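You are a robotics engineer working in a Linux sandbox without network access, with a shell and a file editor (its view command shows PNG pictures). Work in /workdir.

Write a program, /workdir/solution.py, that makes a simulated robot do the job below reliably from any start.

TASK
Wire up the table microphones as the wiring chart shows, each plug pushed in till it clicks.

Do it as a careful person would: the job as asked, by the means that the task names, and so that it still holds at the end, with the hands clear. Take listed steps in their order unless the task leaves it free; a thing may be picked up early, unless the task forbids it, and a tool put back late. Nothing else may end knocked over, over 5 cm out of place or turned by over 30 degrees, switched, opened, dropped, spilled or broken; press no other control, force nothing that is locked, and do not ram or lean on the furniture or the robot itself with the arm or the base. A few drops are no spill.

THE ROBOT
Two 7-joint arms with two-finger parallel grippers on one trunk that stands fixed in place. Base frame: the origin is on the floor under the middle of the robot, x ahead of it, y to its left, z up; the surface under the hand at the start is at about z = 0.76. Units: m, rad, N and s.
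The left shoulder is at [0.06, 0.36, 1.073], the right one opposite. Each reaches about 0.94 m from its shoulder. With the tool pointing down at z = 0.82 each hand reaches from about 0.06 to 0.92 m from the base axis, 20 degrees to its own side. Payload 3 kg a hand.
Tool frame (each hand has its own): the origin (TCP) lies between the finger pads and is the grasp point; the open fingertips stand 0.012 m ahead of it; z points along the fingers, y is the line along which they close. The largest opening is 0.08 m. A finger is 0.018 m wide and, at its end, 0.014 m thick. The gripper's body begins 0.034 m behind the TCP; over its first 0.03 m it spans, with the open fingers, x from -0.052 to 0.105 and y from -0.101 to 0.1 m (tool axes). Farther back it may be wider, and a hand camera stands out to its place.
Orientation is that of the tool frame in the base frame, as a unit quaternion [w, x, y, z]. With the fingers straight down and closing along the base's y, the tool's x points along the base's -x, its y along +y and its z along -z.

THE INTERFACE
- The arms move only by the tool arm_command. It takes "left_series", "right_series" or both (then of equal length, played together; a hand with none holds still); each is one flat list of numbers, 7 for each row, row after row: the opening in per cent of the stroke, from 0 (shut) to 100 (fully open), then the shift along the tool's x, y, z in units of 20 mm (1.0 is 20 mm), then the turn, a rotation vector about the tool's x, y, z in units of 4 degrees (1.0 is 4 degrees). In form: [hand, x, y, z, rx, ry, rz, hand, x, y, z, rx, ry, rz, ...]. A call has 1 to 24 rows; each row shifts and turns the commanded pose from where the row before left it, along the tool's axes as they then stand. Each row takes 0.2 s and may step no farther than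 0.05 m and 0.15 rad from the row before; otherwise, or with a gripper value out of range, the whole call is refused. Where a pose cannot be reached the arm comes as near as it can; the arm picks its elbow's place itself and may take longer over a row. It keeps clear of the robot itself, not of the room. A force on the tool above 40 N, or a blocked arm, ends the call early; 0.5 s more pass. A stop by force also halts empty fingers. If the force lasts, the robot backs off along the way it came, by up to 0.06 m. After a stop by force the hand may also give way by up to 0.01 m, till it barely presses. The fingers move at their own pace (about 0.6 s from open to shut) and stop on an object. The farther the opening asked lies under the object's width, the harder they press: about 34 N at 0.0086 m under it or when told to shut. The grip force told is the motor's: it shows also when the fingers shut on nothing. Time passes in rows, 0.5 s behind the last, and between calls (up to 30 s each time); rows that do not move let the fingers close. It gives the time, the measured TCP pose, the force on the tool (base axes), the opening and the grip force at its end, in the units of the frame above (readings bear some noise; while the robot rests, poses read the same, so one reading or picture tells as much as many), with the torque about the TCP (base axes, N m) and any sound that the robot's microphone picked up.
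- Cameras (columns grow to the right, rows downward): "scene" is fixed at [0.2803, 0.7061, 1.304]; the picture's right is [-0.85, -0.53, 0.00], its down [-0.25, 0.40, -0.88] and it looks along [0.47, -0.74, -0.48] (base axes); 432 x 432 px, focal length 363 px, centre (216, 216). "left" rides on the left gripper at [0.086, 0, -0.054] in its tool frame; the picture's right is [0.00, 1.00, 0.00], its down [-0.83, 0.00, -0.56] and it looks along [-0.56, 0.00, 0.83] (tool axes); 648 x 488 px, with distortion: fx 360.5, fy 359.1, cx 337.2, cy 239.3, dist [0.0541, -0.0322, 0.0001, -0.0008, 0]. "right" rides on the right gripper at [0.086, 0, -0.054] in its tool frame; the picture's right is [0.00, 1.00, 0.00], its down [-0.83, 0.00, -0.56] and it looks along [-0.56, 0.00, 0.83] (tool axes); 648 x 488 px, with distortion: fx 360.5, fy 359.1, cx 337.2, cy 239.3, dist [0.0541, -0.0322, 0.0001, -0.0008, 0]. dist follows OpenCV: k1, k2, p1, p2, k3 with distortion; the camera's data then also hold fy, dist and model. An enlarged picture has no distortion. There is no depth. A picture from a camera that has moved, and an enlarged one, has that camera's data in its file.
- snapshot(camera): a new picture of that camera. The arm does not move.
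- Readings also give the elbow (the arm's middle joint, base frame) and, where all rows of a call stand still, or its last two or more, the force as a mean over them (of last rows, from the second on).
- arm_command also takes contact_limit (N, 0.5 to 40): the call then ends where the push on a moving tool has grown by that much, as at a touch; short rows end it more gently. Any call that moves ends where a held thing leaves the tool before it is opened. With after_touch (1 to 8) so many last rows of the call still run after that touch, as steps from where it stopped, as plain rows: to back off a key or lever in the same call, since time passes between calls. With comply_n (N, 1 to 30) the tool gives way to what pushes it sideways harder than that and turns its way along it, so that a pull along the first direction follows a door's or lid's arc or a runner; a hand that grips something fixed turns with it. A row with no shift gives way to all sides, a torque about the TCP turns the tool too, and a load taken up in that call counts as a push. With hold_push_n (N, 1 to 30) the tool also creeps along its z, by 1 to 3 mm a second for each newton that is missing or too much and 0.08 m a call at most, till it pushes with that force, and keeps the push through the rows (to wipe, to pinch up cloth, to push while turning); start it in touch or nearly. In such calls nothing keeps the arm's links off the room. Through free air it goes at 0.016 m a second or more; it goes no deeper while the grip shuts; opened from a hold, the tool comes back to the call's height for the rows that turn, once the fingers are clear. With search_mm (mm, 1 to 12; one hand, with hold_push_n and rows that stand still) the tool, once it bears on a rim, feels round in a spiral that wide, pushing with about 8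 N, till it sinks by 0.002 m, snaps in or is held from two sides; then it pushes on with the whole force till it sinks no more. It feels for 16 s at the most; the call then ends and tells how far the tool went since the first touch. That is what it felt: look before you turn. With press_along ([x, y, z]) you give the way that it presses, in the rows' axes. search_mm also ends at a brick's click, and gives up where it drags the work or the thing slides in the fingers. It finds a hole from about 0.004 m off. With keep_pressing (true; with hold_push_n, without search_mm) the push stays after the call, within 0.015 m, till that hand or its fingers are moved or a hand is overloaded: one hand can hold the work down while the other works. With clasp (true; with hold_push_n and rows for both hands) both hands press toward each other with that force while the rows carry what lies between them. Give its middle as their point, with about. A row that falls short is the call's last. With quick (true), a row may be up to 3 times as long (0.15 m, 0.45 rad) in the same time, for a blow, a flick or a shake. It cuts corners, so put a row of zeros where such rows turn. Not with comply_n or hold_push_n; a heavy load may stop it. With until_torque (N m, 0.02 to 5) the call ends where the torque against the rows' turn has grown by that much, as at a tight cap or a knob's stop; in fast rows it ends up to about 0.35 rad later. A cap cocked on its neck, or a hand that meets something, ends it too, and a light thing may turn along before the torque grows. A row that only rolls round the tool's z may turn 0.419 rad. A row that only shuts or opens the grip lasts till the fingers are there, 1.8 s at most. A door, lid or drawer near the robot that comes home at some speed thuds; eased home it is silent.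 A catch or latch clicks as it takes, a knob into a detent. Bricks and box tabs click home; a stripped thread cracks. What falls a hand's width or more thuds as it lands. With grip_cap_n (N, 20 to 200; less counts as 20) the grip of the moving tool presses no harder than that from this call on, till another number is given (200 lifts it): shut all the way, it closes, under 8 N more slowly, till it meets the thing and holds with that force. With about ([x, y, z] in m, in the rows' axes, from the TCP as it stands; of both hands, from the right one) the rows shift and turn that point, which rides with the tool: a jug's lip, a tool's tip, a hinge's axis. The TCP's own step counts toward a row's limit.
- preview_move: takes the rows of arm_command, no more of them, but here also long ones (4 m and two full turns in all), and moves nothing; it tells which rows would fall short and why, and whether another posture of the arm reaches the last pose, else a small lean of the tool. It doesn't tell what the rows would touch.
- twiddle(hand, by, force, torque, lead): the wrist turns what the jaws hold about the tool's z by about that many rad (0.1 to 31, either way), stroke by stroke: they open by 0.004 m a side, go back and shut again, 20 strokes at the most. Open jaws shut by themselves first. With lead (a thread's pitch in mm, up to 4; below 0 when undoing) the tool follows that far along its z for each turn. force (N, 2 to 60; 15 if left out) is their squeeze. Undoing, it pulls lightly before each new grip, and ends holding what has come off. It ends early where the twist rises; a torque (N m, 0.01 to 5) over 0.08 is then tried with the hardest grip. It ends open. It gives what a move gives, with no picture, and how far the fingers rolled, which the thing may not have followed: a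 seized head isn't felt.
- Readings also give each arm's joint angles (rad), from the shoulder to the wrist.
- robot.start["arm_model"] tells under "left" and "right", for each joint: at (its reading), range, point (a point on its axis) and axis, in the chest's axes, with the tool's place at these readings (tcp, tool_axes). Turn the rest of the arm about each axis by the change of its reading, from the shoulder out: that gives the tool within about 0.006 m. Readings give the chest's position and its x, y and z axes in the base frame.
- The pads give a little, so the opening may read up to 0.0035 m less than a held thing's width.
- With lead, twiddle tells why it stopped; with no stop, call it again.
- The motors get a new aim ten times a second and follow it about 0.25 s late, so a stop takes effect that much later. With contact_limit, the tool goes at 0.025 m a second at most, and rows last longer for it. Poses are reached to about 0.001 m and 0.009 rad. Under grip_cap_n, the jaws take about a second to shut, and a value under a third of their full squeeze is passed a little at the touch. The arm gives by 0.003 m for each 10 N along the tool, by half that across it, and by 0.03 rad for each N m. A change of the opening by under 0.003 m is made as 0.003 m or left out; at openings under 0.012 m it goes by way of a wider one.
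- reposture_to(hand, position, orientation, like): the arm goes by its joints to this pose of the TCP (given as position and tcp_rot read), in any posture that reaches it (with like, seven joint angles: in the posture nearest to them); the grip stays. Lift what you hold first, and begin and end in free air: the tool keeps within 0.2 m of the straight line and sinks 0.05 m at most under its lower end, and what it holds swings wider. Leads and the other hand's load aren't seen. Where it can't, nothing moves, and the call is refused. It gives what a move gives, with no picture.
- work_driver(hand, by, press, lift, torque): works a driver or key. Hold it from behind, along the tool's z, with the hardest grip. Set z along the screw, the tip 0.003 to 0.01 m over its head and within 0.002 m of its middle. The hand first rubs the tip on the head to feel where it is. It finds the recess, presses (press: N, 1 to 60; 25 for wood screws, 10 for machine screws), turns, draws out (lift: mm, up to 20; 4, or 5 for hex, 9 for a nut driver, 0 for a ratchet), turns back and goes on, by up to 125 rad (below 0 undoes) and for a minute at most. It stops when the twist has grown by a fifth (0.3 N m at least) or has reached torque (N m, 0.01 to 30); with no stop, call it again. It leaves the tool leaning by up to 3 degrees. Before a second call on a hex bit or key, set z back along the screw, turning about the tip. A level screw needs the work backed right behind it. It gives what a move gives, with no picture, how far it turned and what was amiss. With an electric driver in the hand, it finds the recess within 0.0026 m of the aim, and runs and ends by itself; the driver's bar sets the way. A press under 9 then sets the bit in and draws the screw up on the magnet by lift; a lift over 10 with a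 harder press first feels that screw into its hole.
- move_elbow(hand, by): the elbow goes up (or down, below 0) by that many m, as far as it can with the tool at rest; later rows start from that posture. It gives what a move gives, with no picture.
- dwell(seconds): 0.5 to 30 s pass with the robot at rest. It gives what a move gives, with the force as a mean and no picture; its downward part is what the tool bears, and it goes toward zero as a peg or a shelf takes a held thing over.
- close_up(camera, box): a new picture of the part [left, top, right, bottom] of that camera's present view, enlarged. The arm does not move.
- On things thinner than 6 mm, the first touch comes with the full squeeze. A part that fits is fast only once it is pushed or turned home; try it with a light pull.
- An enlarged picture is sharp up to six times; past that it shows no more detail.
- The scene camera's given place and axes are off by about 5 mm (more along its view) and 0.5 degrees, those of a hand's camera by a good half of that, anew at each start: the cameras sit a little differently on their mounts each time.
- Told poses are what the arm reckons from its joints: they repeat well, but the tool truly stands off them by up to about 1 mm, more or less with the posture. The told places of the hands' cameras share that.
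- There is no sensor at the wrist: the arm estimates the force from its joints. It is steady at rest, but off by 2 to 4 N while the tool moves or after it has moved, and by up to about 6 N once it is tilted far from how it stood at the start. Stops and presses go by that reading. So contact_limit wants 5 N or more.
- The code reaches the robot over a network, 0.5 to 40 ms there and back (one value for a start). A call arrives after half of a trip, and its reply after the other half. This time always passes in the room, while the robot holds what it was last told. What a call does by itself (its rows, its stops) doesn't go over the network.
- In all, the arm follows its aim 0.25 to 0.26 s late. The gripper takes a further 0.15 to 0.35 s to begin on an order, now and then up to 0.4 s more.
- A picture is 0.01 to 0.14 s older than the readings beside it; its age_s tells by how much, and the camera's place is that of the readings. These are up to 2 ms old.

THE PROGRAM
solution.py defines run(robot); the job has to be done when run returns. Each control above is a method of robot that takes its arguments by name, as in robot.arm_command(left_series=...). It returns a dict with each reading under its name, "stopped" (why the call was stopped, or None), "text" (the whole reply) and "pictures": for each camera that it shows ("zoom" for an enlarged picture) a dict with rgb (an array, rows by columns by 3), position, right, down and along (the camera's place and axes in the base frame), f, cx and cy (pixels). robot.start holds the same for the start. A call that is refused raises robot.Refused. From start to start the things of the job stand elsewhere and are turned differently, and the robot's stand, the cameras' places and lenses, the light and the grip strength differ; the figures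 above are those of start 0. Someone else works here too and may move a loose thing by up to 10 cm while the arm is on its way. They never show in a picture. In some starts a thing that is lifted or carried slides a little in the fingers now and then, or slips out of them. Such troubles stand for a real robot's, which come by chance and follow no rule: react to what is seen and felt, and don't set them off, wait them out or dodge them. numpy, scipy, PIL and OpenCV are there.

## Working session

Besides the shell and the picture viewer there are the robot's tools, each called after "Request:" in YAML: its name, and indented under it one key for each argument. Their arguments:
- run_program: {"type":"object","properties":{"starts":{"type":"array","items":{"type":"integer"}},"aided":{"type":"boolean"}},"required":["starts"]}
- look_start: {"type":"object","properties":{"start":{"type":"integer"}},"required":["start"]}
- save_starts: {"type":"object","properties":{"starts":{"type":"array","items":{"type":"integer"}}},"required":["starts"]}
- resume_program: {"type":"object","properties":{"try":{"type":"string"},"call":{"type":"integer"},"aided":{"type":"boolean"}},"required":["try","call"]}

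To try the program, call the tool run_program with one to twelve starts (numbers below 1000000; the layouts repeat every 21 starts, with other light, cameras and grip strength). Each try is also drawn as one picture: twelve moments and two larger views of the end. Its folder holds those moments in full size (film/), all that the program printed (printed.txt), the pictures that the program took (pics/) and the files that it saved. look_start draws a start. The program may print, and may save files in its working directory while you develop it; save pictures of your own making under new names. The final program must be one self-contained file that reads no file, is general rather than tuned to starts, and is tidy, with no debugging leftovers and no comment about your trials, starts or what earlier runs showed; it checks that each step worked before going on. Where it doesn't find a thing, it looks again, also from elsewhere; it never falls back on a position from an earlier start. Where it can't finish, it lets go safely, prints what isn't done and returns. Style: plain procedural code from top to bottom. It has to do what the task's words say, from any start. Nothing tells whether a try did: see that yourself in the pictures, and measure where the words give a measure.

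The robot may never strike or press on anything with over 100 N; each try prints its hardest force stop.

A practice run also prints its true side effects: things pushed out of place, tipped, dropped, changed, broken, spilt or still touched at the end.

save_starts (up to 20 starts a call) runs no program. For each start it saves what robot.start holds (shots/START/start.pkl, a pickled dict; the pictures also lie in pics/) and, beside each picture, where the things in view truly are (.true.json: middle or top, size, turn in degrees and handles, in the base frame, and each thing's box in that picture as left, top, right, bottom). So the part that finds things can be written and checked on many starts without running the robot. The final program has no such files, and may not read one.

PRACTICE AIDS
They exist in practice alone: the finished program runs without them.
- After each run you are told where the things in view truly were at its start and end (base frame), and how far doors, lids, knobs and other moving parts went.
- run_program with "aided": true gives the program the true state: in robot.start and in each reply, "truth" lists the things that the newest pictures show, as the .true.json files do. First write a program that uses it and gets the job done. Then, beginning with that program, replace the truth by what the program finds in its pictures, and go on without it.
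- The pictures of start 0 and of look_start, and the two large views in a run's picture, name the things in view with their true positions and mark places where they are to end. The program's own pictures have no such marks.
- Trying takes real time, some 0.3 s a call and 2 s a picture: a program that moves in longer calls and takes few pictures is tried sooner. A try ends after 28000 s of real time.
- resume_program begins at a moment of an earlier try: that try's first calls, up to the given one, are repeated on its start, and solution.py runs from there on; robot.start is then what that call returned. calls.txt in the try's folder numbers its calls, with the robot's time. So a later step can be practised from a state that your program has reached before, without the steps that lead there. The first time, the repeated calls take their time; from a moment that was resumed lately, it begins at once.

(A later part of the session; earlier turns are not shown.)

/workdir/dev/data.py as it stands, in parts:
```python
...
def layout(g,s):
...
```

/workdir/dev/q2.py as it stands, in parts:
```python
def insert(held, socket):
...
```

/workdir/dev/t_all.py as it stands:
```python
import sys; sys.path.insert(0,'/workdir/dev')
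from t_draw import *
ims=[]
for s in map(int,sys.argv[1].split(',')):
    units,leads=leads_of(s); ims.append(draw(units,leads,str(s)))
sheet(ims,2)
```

```bash
cd /workdir && python3 dev/t_all.py 0,1,2,3,4,5,6,7,8,9,10,11,12,13,14,15,16,17,18,19 && python3 dev/lg.py '045_start6[347]' | cut -c1-260
```

```text
== 045_start63

[21|7|c16] rake c14.9 left .71 -.02 .77 .66 -.01 .77
[37|10|c26] S1 IN L20 c11 @0.65,-0.07,-98 |hov 0.39 w15.4 way1 t4.1>5.3>7.1 |side14 1,0.1,-2 sq7:-5/-12.8*
[105|17|c72] rake c9.1 left .70 .12 .77 .65 .14 .77
[122|20|c82] LINE L30 c3 @0.68,0.20,70 w15.4 t5.4 push 4:19 6:16 9:14*
[167|27|c118] S1 OUT R20 c2 @0.65,-0.17,102 w15.4 t8.8 |side31 1,0.2,-0 sq6:-6/15.6* |UNWIND right [0.648, -0.714, -0.731, 2.8, -0.546, 1.0, 0.37]
[233|35|c164] S2 IN R20 c0 @0.66,-0.35,-86 w15.4 t5.5 |side39 -1,-0.8,2 sq4:-9/-14.1 g7 STOP( the force on the tool passed its limit at 48) sq5:-12/-14.6 g0 |side40 5,-0.3,2 sq5:-9/-13.9*
[308|44|c225] S2 OUT R20 c4 @0.58,-0.24,100 w15.4 t7.9 |side48 0,-0.4,4 sq6:-6/12.5*
[367|52|c270] S3 IN R20 c0 @0.63,-0.49,-94 w15.4 t6.6 |side56 0,-0.7,-1 sq6:-6/-14.3*
[426|60|c314] S4 IN R20 c10 @0.68,-0.64,-97 w15.4 t7.6 |side64 2,-0.2,-1 sq5:-7/-14.7*
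[481|68|c353] S3 OUT R20 c7 @0.73,-0.29,30 w15.4 t8.5 |side72 2,0.1,-1 sq6:-6/13.9*
[538|75|c397] rake c10.5 left .65 .09 .77 .60 .08 .77
[554|78|c407] rake c10.6 left .72 .26 .77 .67 .30 .77
[572|81|c417] USB L30 c5 @0.68,0.36,64 w15.4 t3.4 push 2:11 5:11 6:11*
[608|87|c448] call box USB L20 c3 @0.61,-0.00,-64 |hov 0.33 |landed 7.8 |hov 0.34 |landed 7.8 |hov 0.34 |landed 7.7
[642|94|c477] call box USB L10 c1 @0.60,-0.01,-67 |hov 0.31 w15.4 t3.1 push 3:11 4:11 6:13*
[675|100|c506] REC L30 c2 @0.62,0.31,70 t6.6 push 0:10 2:13 4:11*
[711|106|c536] recorder IN L20 c1 @0.56,0.00,-102 t6.8 push 1:14 4:14 6:14* |END []
== 045_start64

[20|7|c16] rake c12.0 left .72 .11 .77 .63 .09 .77
[39|10|c26] S1 IN L20 c5 @0.69,-0.17,-74 t8.4 |side14 1,0.1,-1 sq4:-9/-13.1 g9 STOP40 sq5:-10/-13.0*
[98|17|c68] LINE L30 c4 @0.65,0.18,73 t7.5 push 1:12 3:10 5:13*
[137|24|c100] S1 OUT R20 c4 @0.58,-0.23,102 t8.1 |side28 1,-0.7,1 sq9:-2/14.5* |UNWIND right [0.675, -0.74, -0.756, 2.8, -0.574, 1.0, 0.391]
[204|32|c149] S2 IN R20 c1 @0.62,-0.35,-93 t8.0 |side36 0,-0.4,-1 sq6:-6/-14.2*
[260|40|c191] S2 OUT R20 c2 @0.70,-0.25,97 t3.5>4.3>7.1 |side44 -0,-0.2,-1 sq7:-7/15.7 g12 STOP40 sq8:-2/15.4 g0 |side45 9,-1.6,-1 sq5:-10/13.9*
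[340|49|c254] S3 IN R10 c2 @0.72,-0.51,-76 t9.1 |side53 0,-1.6,-0 sq7:-7/-14.7 g11 STOP40 sq8:-4/-14.6*
[395|57|c297] move_plug c6.7 .74 -.47 -85.5 right 10 10 .00 .00 1.0 .63 -.71 -101.1
[424|62|c318] S3 OUT R20 c1 @0.72,-0.40,74 |sock 4,1,-1 t5.7 |side66 0,-0.4,-0 sq5:-8/13.6*
[476|70|c359] S4 IN R20 c0 @0.64,-0.67,-98 t6.8 |side74 0,-0.4,0 sq7:-7/-14.4 g14 STOP40 sq8:-4/-14.3 g6 |side75 8,0.1,0 sq4:-11/-14.6 g12 STOP40 sq5:-9/-14.2*
[550|78|c420] USB L30 c12 @0.64,0.26,73 t4.2 push 2:11 3:14 6:13*
[585|84|c451] call box USB L20 c8 @0.72,-0.06,-23 |hov 0.41 |landed 4.3 t4.6 push 1:13 3:15 5:13*
[625|91|c486] REC L30 c2 @0.60,0.24,90 w11.6 t1.8 push 5:15 6:18 8:15*
[662|97|c519] recorder IN L20 c1 @0.61,-0.05,-82 t8.5 push 1:12 3:12 6:14* |END []
== 045_start67

[21|7|c16] rake c13.9 left .74 .01 .77 .67 -.00 .77
[37|10|c26] S1 IN L20 c9 @0.67,-0.06,-98 |sock -1,0,-3 |hov 0.41 way1 t7.3 |side14 1,-0.5,-2 sq6:-6/-11.9*
[98|17|c70] LINE L30 c2 @0.70,0.23,52 t8.0 push 0:9 3:10 4:10*
[137|24|c103] S1 OUT R20 c3 @0.66,-0.13,94 t7.1 |side28 -0,0.4,-0 sq7:-6/15.5*
[196|32|c148] S2 IN R20 c0 @0.67,-0.29,-84 t6.1 |side36 -1,1.0,-1 sq6:-6/-12.4*
[254|40|c194] S2 OUT R20 c3 @0.62,-0.23,90 t4.2>5.0>6.8 |side44 -1,1.0,-0 sq7:-6/15.2 g10 STOP40 sq8:-5/14.4*
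[317|48|c244] S3 IN R20 c0 @0.63,-0.44,-100 t7.5 |side52 -0,0.4,-1 sq5:-8/-13.9*
[375|56|c288] move_plug c5.8 .75 -.48 -84.5 right 10 10 .00 .00 1.0 .65 -.64 -102.4
[404|61|c307] move_plug c5.8 .66 -.64 -101.5 right 20 0 .00 .00 .0 .61 -.72 -107.5
[437|66|c329] S3 OUT R20 c1 @0.72,-0.41,72 t5.4>5.7 |side70 -1,0.0,-1 sq6:-6/13.7*
[496|74|c375] S4 IN R20 c0 @0.65,-0.59,-100 t7.3 |side78 -0,-0.2,-1 sq5:-11/-13.1*
[555|81|c418] rake c13.4 left .72 .14 .77 .60 .19 .77
[575|84|c429] rake c12.0 left .70 .31 .77 .65 .35 .77
[592|87|c439] move_plug c10.4 .66 .41 70.0 left 20 0 .00 .00 .0 .70 .41 79.2
[614|91|c456] USB L30 c11 @0.64,0.10,-102 t3.8 push 2:13 3:13 6:12*
[652|97|c487] call box USB L20 c0 @0.70,0.42,64 way3 t3.9 push 1:11 2:11 4:12*
[685|103|c515] move_plug c8.2 .62 .30 71.5 left 20 0 .00 .00 .0 .65 .34 83.6
[710|107|c535] REC L30 c3 @0.66,0.35,80 way4 t8.7 push 0:6 2:7 4:7*
[746|113|c564] recorder IN L20 c1 @0.62,0.03,-76 t3.9 push 4:19 6:18 8:17* |UNWIND left [0.614, -0.693, -0.703, 2.8, -0.51, 0.991, 0.328] |END []
```

View /workdir/v/a.png

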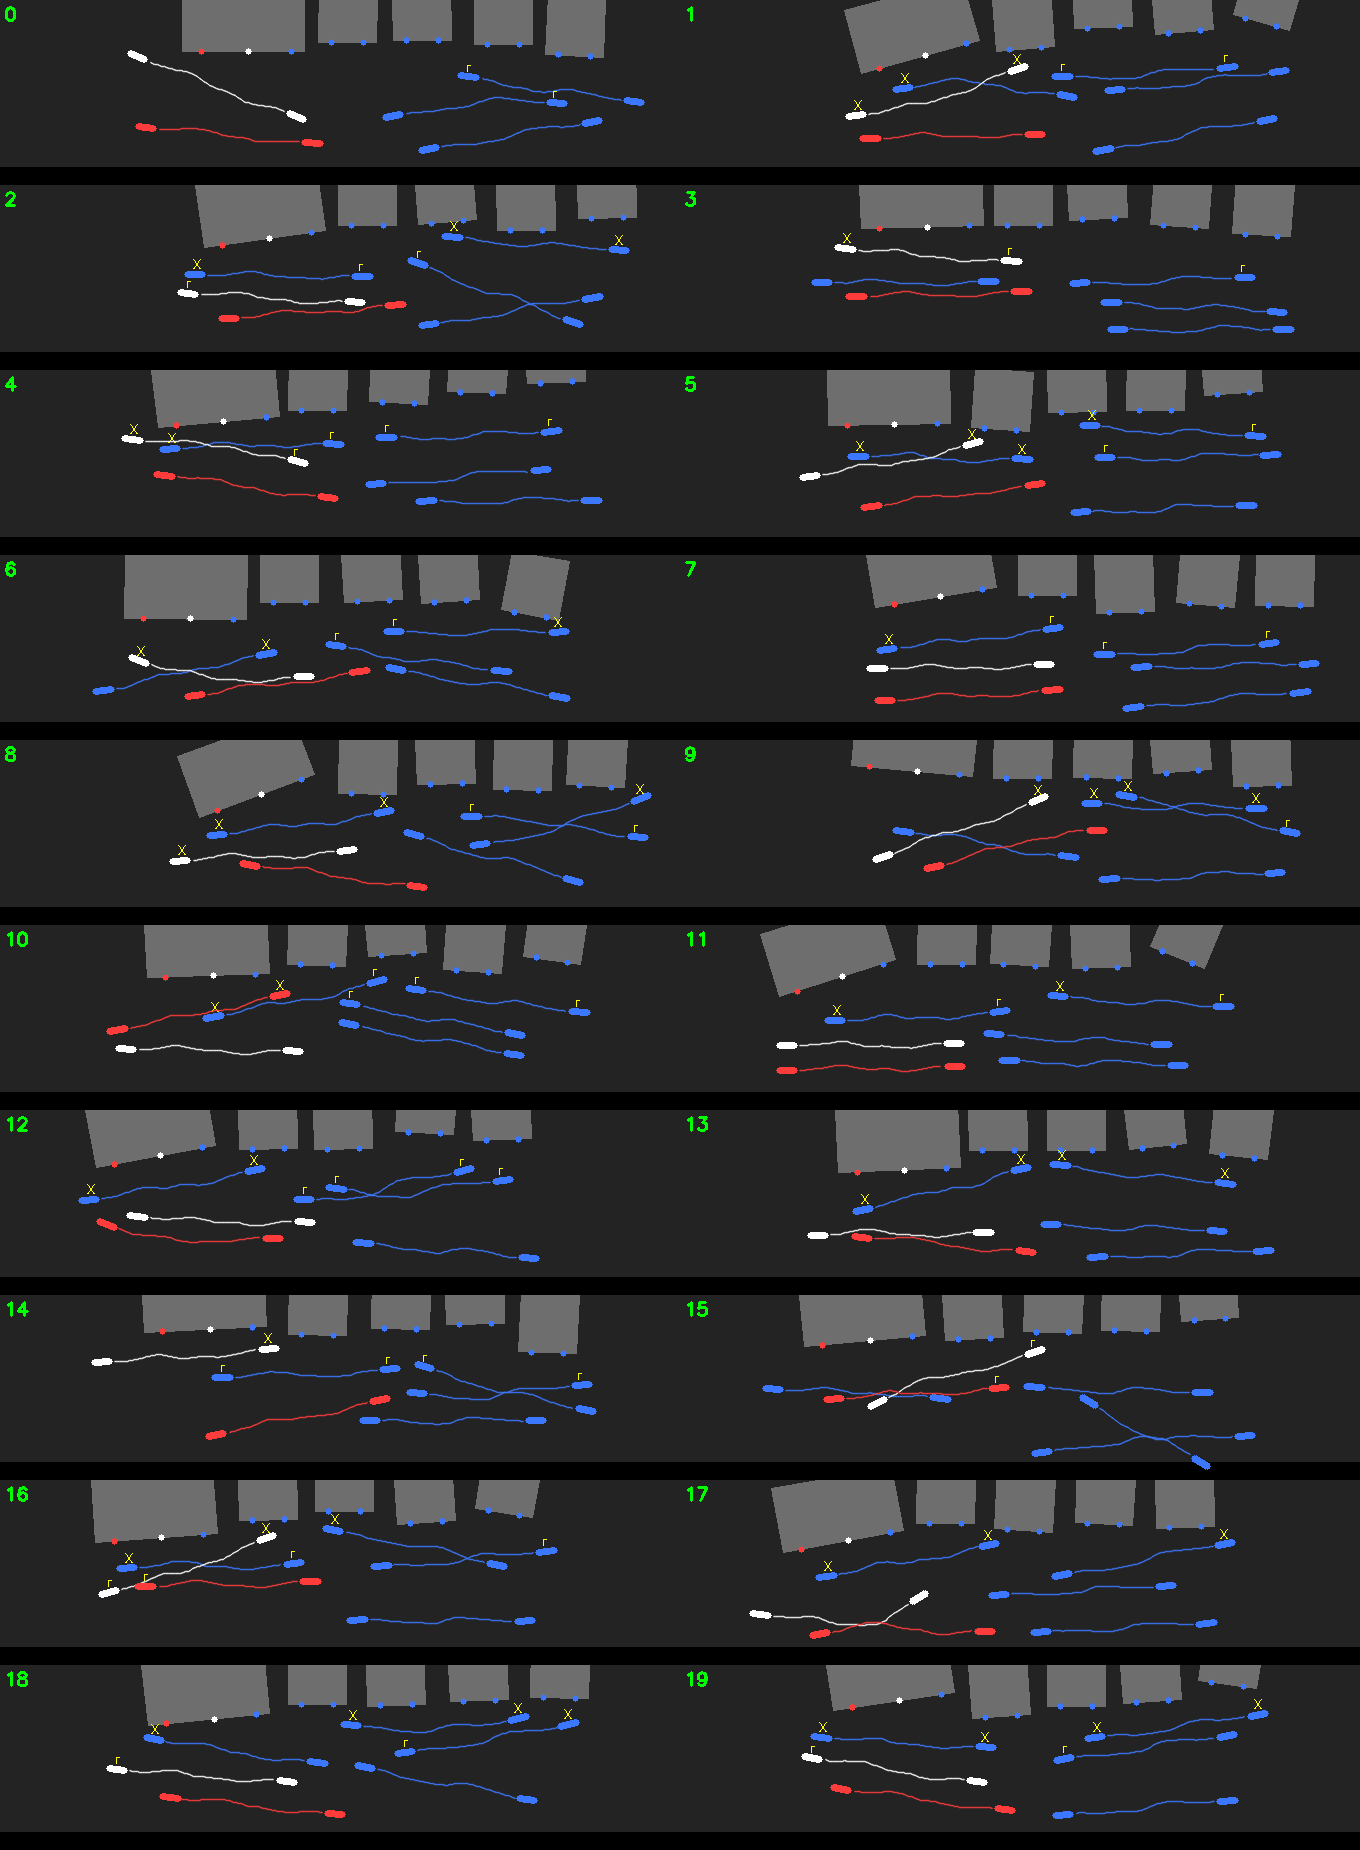

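```bash
cd /workdir && python3 dev/lg.py '045_start73' | cut -c1-230; python3 dev/lg.py '045_start66' 0 760 | cut -c1-200;  python3 dev/lg.py '045_start78' 0 640| cut -c1-200; python3 - <<'E'
import sys; sys.path.insert(0,'/workdir/dev')
from t_draw import *
for s in range(20):
    u=layout(g,s)[1]
    ys=[x['place'][1] for x in u.values()]; m=np.mean(ys)
    print(s, round(m,3), np.round(np.array(ys)-m,3), round(u['stack']['heading']))
E
```

```text
== 045_start73

[19|7|c16] move_plug c9.9 .76 -.13 -83.0 right 20 0 .00 .00 .0 .63 -.33 -99.5 |UNWIND right [0.764, -0.812, -0.846, 2.8, -0.667, 1.1, 0.452]
[56|11|c39] NONE
[72|18|c54] LINE R30 c10 @0.68,-0.08,78 |sock 3,0,0 |hov 0.42 t4.1 push 4:11 6:10 8:11* |UNWIND right [0.62, -0.698, -0.712, 2.8, -0.522, 0.986, 0.342]
[123|24|c86] S1 IN L20 c0 @0.61,-0.14,-92 t5.3>6.0 |side28 -1,1.4,-1 sq7:-4/-13.5*
[186|32|c133] move_plug c8.2 .66 -.40 -98.5 right 20 0 .00 .00 .0 .61 -.40 -109.3
[218|37|c154] S2 IN R20 c6 @0.72,-0.10,72 |sock 3,-0,0 t6.0 |side41 -1,-0.6,-0 sq8:-4/-13.9*
[280|45|c196] S1 OUT R20 c0 @0.63,-0.38,-107 |sock 3,2,-1 t2.1>3.4>5.1>7.3 |side49 1,0.5,-0 sq10:-1/14.6 g11 |side50 12,0.7,-0 sq5:-10/14.5*
[367|54|c265] S2 OUT R20 c5 @0.75,-0.21,82 t7.7 |side58 0,1.7,0 sq9:-2/13.6 g15 STOP40 sq10:-0/13.3*
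[432|62|c313] S3 IN R20 c0 @0.70,-0.46,-83 t6.6 |side66 -0,1.0,-1 sq7:-6/-14.1*
[487|70|c355] rake c22.3 left .72 -.02 .77 .63 -.03 .77
[514|74|c369] rake c23.5 left .70 -.04 .77 .63 -.05 .77 |UNWIND right [0.71, -0.77, -0.796, 2.8, -0.609, 1.0, 0.422]
[540|78|c384] rake c24.9 left .71 -.07 .77 .62 -.07 .77
[567|82|c398] S4 IN R20 c16 @0.65,-0.30,-77 t2.4>3.7>5.2>7.2 |side86 0,1.5,-1 sq4:-10/-14.0 g10 STOP( the force on the tool passed its limit at 42) sq5:-11/-13.1*
[627|90|c443] S3 OUT R20 c8 @0.65,-0.20,94 |sock 3,1,-1 t7.5 |side94 -1,1.0,0 sq8:-5/13.7*
[687|97|c488] move_plug c6.9 .63 .36 87.0 left 20 0 .00 .00 .0 .61 .44 92.0
[714|101|c508] move_plug c7.6 .61 .44 93.0 left 20 0 .00 .00 .0 .68 .44 80.3
[741|105|c528] move_plug c8.8 .68 .45 83.0 left 20 0 .00 .00 .0 .72 .45 73.0
[766|109|c547] move_plug c9.9 .72 .45 71.5 left 20 0 .00 .00 .0 .65 .45 85.3
[792|113|c567] USB L30 c10 @0.63,0.13,-98 t0.5 push 2:12 4:13 6:13*
[831|119|c598] call box USB L20 c0 @0.66,0.45,78 t1.6 push 5:11 7:10 9:9*
[864|125|c627] move_plug c13.9 .66 .38 100.0 left 20 0 .00 .00 .0 .63 .34 109.7
[891|129|c647] REC L30 c9 @0.64,0.34,104 t7.5 push 1:8 4:5 5:8*
[928|135|c677] rake c18.0 left .68 .12 .77 .60 .08 .77
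[944|138|c687] recorder IN L20 c7 @0.65,0.05,-57 t6.1 push 6:20 8:20 8:24 |SHOULDERS push 18:0 20:1 22:0 |FOLLOW recorder IN [[0.0187, 0.101, 0.0], [0.0127, 0.041, 0.0]] |sock 6,2,-6
[1000|148|c747] NONE
[1015|155|c762] NONE
[1031|162|c777] rake c15.9 left .71 .18 .77 .71 .31 .77
[1045|165|c787] recorder IN L20 c8 @0.74,0.22,13 |sock -4,-1,0 |hov 0.24
[1056|170|c797] recorder IN L20 c7 @0.67,0.15,-33 t2.6 push 4:13 5:18 6:22 |SHOULDERS push 1:19 2:18 3:15* |UNWIND left [0.742, -0.782, -0.827, 2.8, -0.635, 1.0, 0.426] |END []
== 045_start66

[22|7|c16] S1 IN L20 c5 @0.69,0.01,-90 way1 t6.3 |side11 -0,0.8,-7 sq6:-8/-10.3 g11 STOP40 sq7:-6/-9.5 g0 |side12 9,3.0,-5 sq4:-11/-10.9*
[104|15|c77] LINE L30 c4 @0.67,0.23,80 t-0.8 t3.5 push 4:20 6:16 8:20*
[151|22|c118] S1 OUT R20 c4 @0.65,-0.24,87 |sock 4,2,-2 t8.7 |side26 1,0.5,0 sq7:-5/14.7*
[210|30|c160] S2 IN R20 c1 @0.63,-0.32,-92 |sock 3,0,0 t5.9 |side34 -1,1.2,-0 sq10:-0/-13.6 g10 |UNWIND right [0.639, -0.707, -0.716, 2.8, -0.545, 1.0, 0.377]
[278|38|c210] S2 OUT R20 c4 @0.59,-0.26,92 |sock 4,2,-2 t7.1 |side42 -0,1.1,6 sq6:-7/12.2 g10 STOP40 sq7:-8/10.7*
[337|46|c256] S3 IN R20 c0 @0.61,-0.47,-108 t6.3 |side50 -1,1.1,-0 sq5:-9/-14.9 g10 STOP40 sq6:-6/-14.8 g5 |side51 6,1.1,1 sq4:-11/-14.1 g13 STOP( the force on the tool passed its limit at 54) sq5:-9/
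[408|55|c313] move_plug c6.4 .69 -.50 -84.5 right 10 10 .00 .00 1.0 .61 -.70 -99.2
[441|60|c334] S3 OUT R20 c2 @0.72,-0.40,67 |sock 4,2,-1 t8.0 |side64 0,0.1,1 sq5:-8/15.1*
[496|68|c377] S4 IN R20 c0 @0.62,-0.64,-96 |sock 3,1,0 t5.9 |side72 -1,-0.0,0 sq6:-8/-14.9 g14 STOP( the force on the tool passed its limit at 41) sq7:-5/-14.2 g3 |side73 8,2.2,1 sq2:-13/-13.8*
[566|76|c430] rake c19.5 left .75 .15 .77 .71 .17 .77
[583|79|c440] rake c12.2 left .73 .23 .77 .64 .26 .77
[600|82|c450] move_plug c11.6 .63 .33 97.0 left 20 0 .00 .00 .0 .63 .45 100.2
[627|86|c469] USB L30b c6 @0.69,0.13,-80 way1 t4.5 push 2:10 4:9 6:11* |UNWIND left [0.639, -0.717, -0.719, 2.8, -0.546, 1.0, 0.372]
[670|92|c502] call box USB L20 c0 @0.63,0.37,93 t-0.2 push 5:17 6:16 9:16*
[708|98|c535] rake c12.0 left .67 .21 .77 .62 .19 .77
[723|101|c545] rake c16.5 left .68 -.03 .77 .63 -.03 .77
[737|104|c555] rake c17.5 left .67 -.00 .77 .60 -.02 .77
[754|107|c565] rake c18.0 left .65 .00 .77 .60 -.00 .77 STOP( the force on the tool passed its limit at 52)
== 045_start78

[21|7|c16] move_plug c9.2 .67 .10 -98.5 left 20 0 .00 .00 .0 .63 -.01 -97.4 w15.4
[51|11|c36] S1 IN L20 c8 @0.63,-0.02,-97 |hov 0.39 t7.6 |side15 -0,-1.0,-1 sq8:-3/-11.6*
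[117|18|c83] LINE L30b c8 @0.69,0.30,70 |landed 10.2 |landed 8.7 |landed 7.0
[153|25|c112] LINE L30 c7 @0.69,0.30,70 t5.3 push 4:13 5:13 7:16*
[194|32|c147] S1 OUT R20 c3 @0.69,-0.10,90 t7.3 |side36 0,-0.4,3 sq6:-6/14.5*
[251|40|c189] S2 IN R20 c0 @0.68,-0.26,-86 t4.7>5.3>7.4 |side44 -0,0.5,-1 sq7:-4/-13.0*
[313|48|c237] S2 OUT R20 c3 @0.67,-0.20,58 t4.4>5.3>6.7 |side52 1,0.2,-0 sq8:-5/14.9* |UNWIND right [0.621, -0.705, -0.703, 2.8, -0.538, 0.988, 0.361]
[377|56|c287] S3 IN R20 c3 @0.60,-0.38,-102 |landed 2.1 t7.6 |side61 -1,-1.3,-0 sq7:-4/-14.1*
[445|65|c339] S3 OUT R20 c12 @0.57,-0.08,142 t4.8>5.9 |side69 -1,-0.2,-2 sq9:-2/13.9 g8 |side70 10,-1.2,-1 sq5:-10/14.5 g11 STOP( the force on the tool passed its limit at 47) sq6:-10/14.4*
[528|74|c405] S4 IN R20 c0 @0.60,-0.40,-180 t7.7 |side78 1,-0.7,-1 sq7:-5/-14.3* |UNWIND right [0.62, -0.702, -0.705, 2.8, -0.517, 0.995, 0.349]
[592|81|c450] rake c22.5 left .76 -.03 .77 .69 -.06 .77
[608|84|c460] rake c17.0 left .70 -.06 .77 .61 -.06 .77
[625|87|c470] rake c17.8 left .67 -.07 .77 .62 -.07 .77
[640|90|c480] rake c20.0 left .67 -.04 .77 .62 -.04 .77
0 -0.217 [ 0.349  0.141 -0.008 -0.171 -0.312] 0
1 -0.218 [ 0.357  0.146 -0.009 -0.17  -0.324] 16
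2 -0.265 [ 0.356  0.151 -0.01  -0.167 -0.33 ] 8
3 -0.214 [ 0.35   0.147 -0.004 -0.165 -0.328] 1
4 -0.167 [ 0.35   0.152 -0.009 -0.167 -0.326] 5
5 -0.163 [ 0.363  0.142 -0.012 -0.169 -0.325] 1
6 -0.112 [ 0.361  0.152 -0.015 -0.17  -0.329] 0
7 -0.26 [ 0.368  0.145 -0.011 -0.171 -0.33 ] 10
8 -0.255 [ 0.362  0.141 -0.017 -0.17  -0.315] 20
9 -0.213 [ 0.369  0.147 -0.013 -0.172 -0.331] -5
10 -0.159 [ 0.363  0.145 -0.016 -0.166 -0.325] 2
11 -0.053 [ 0.358  0.14  -0.006 -0.169 -0.322] 17
12 -0.058 [ 0.366  0.141 -0.009 -0.171 -0.327] 10
13 -0.168 [ 0.349  0.152 -0.005 -0.167 -0.328] 2
14 -0.159 [ 0.368  0.143 -0.021 -0.173 -0.317] 3
15 -0.113 [ 0.363  0.145 -0.013 -0.167 -0.327] 5
16 -0.06 [ 0.367  0.143 -0.009 -0.172 -0.328] 4
17 -0.061 [ 0.354  0.149 -0.005 -0.167 -0.331] 11
18 -0.165 [ 0.366  0.15  -0.008 -0.173 -0.335] 6
19 -0.161 [ 0.352  0.138 -0.013 -0.164 -0.314] 9
```

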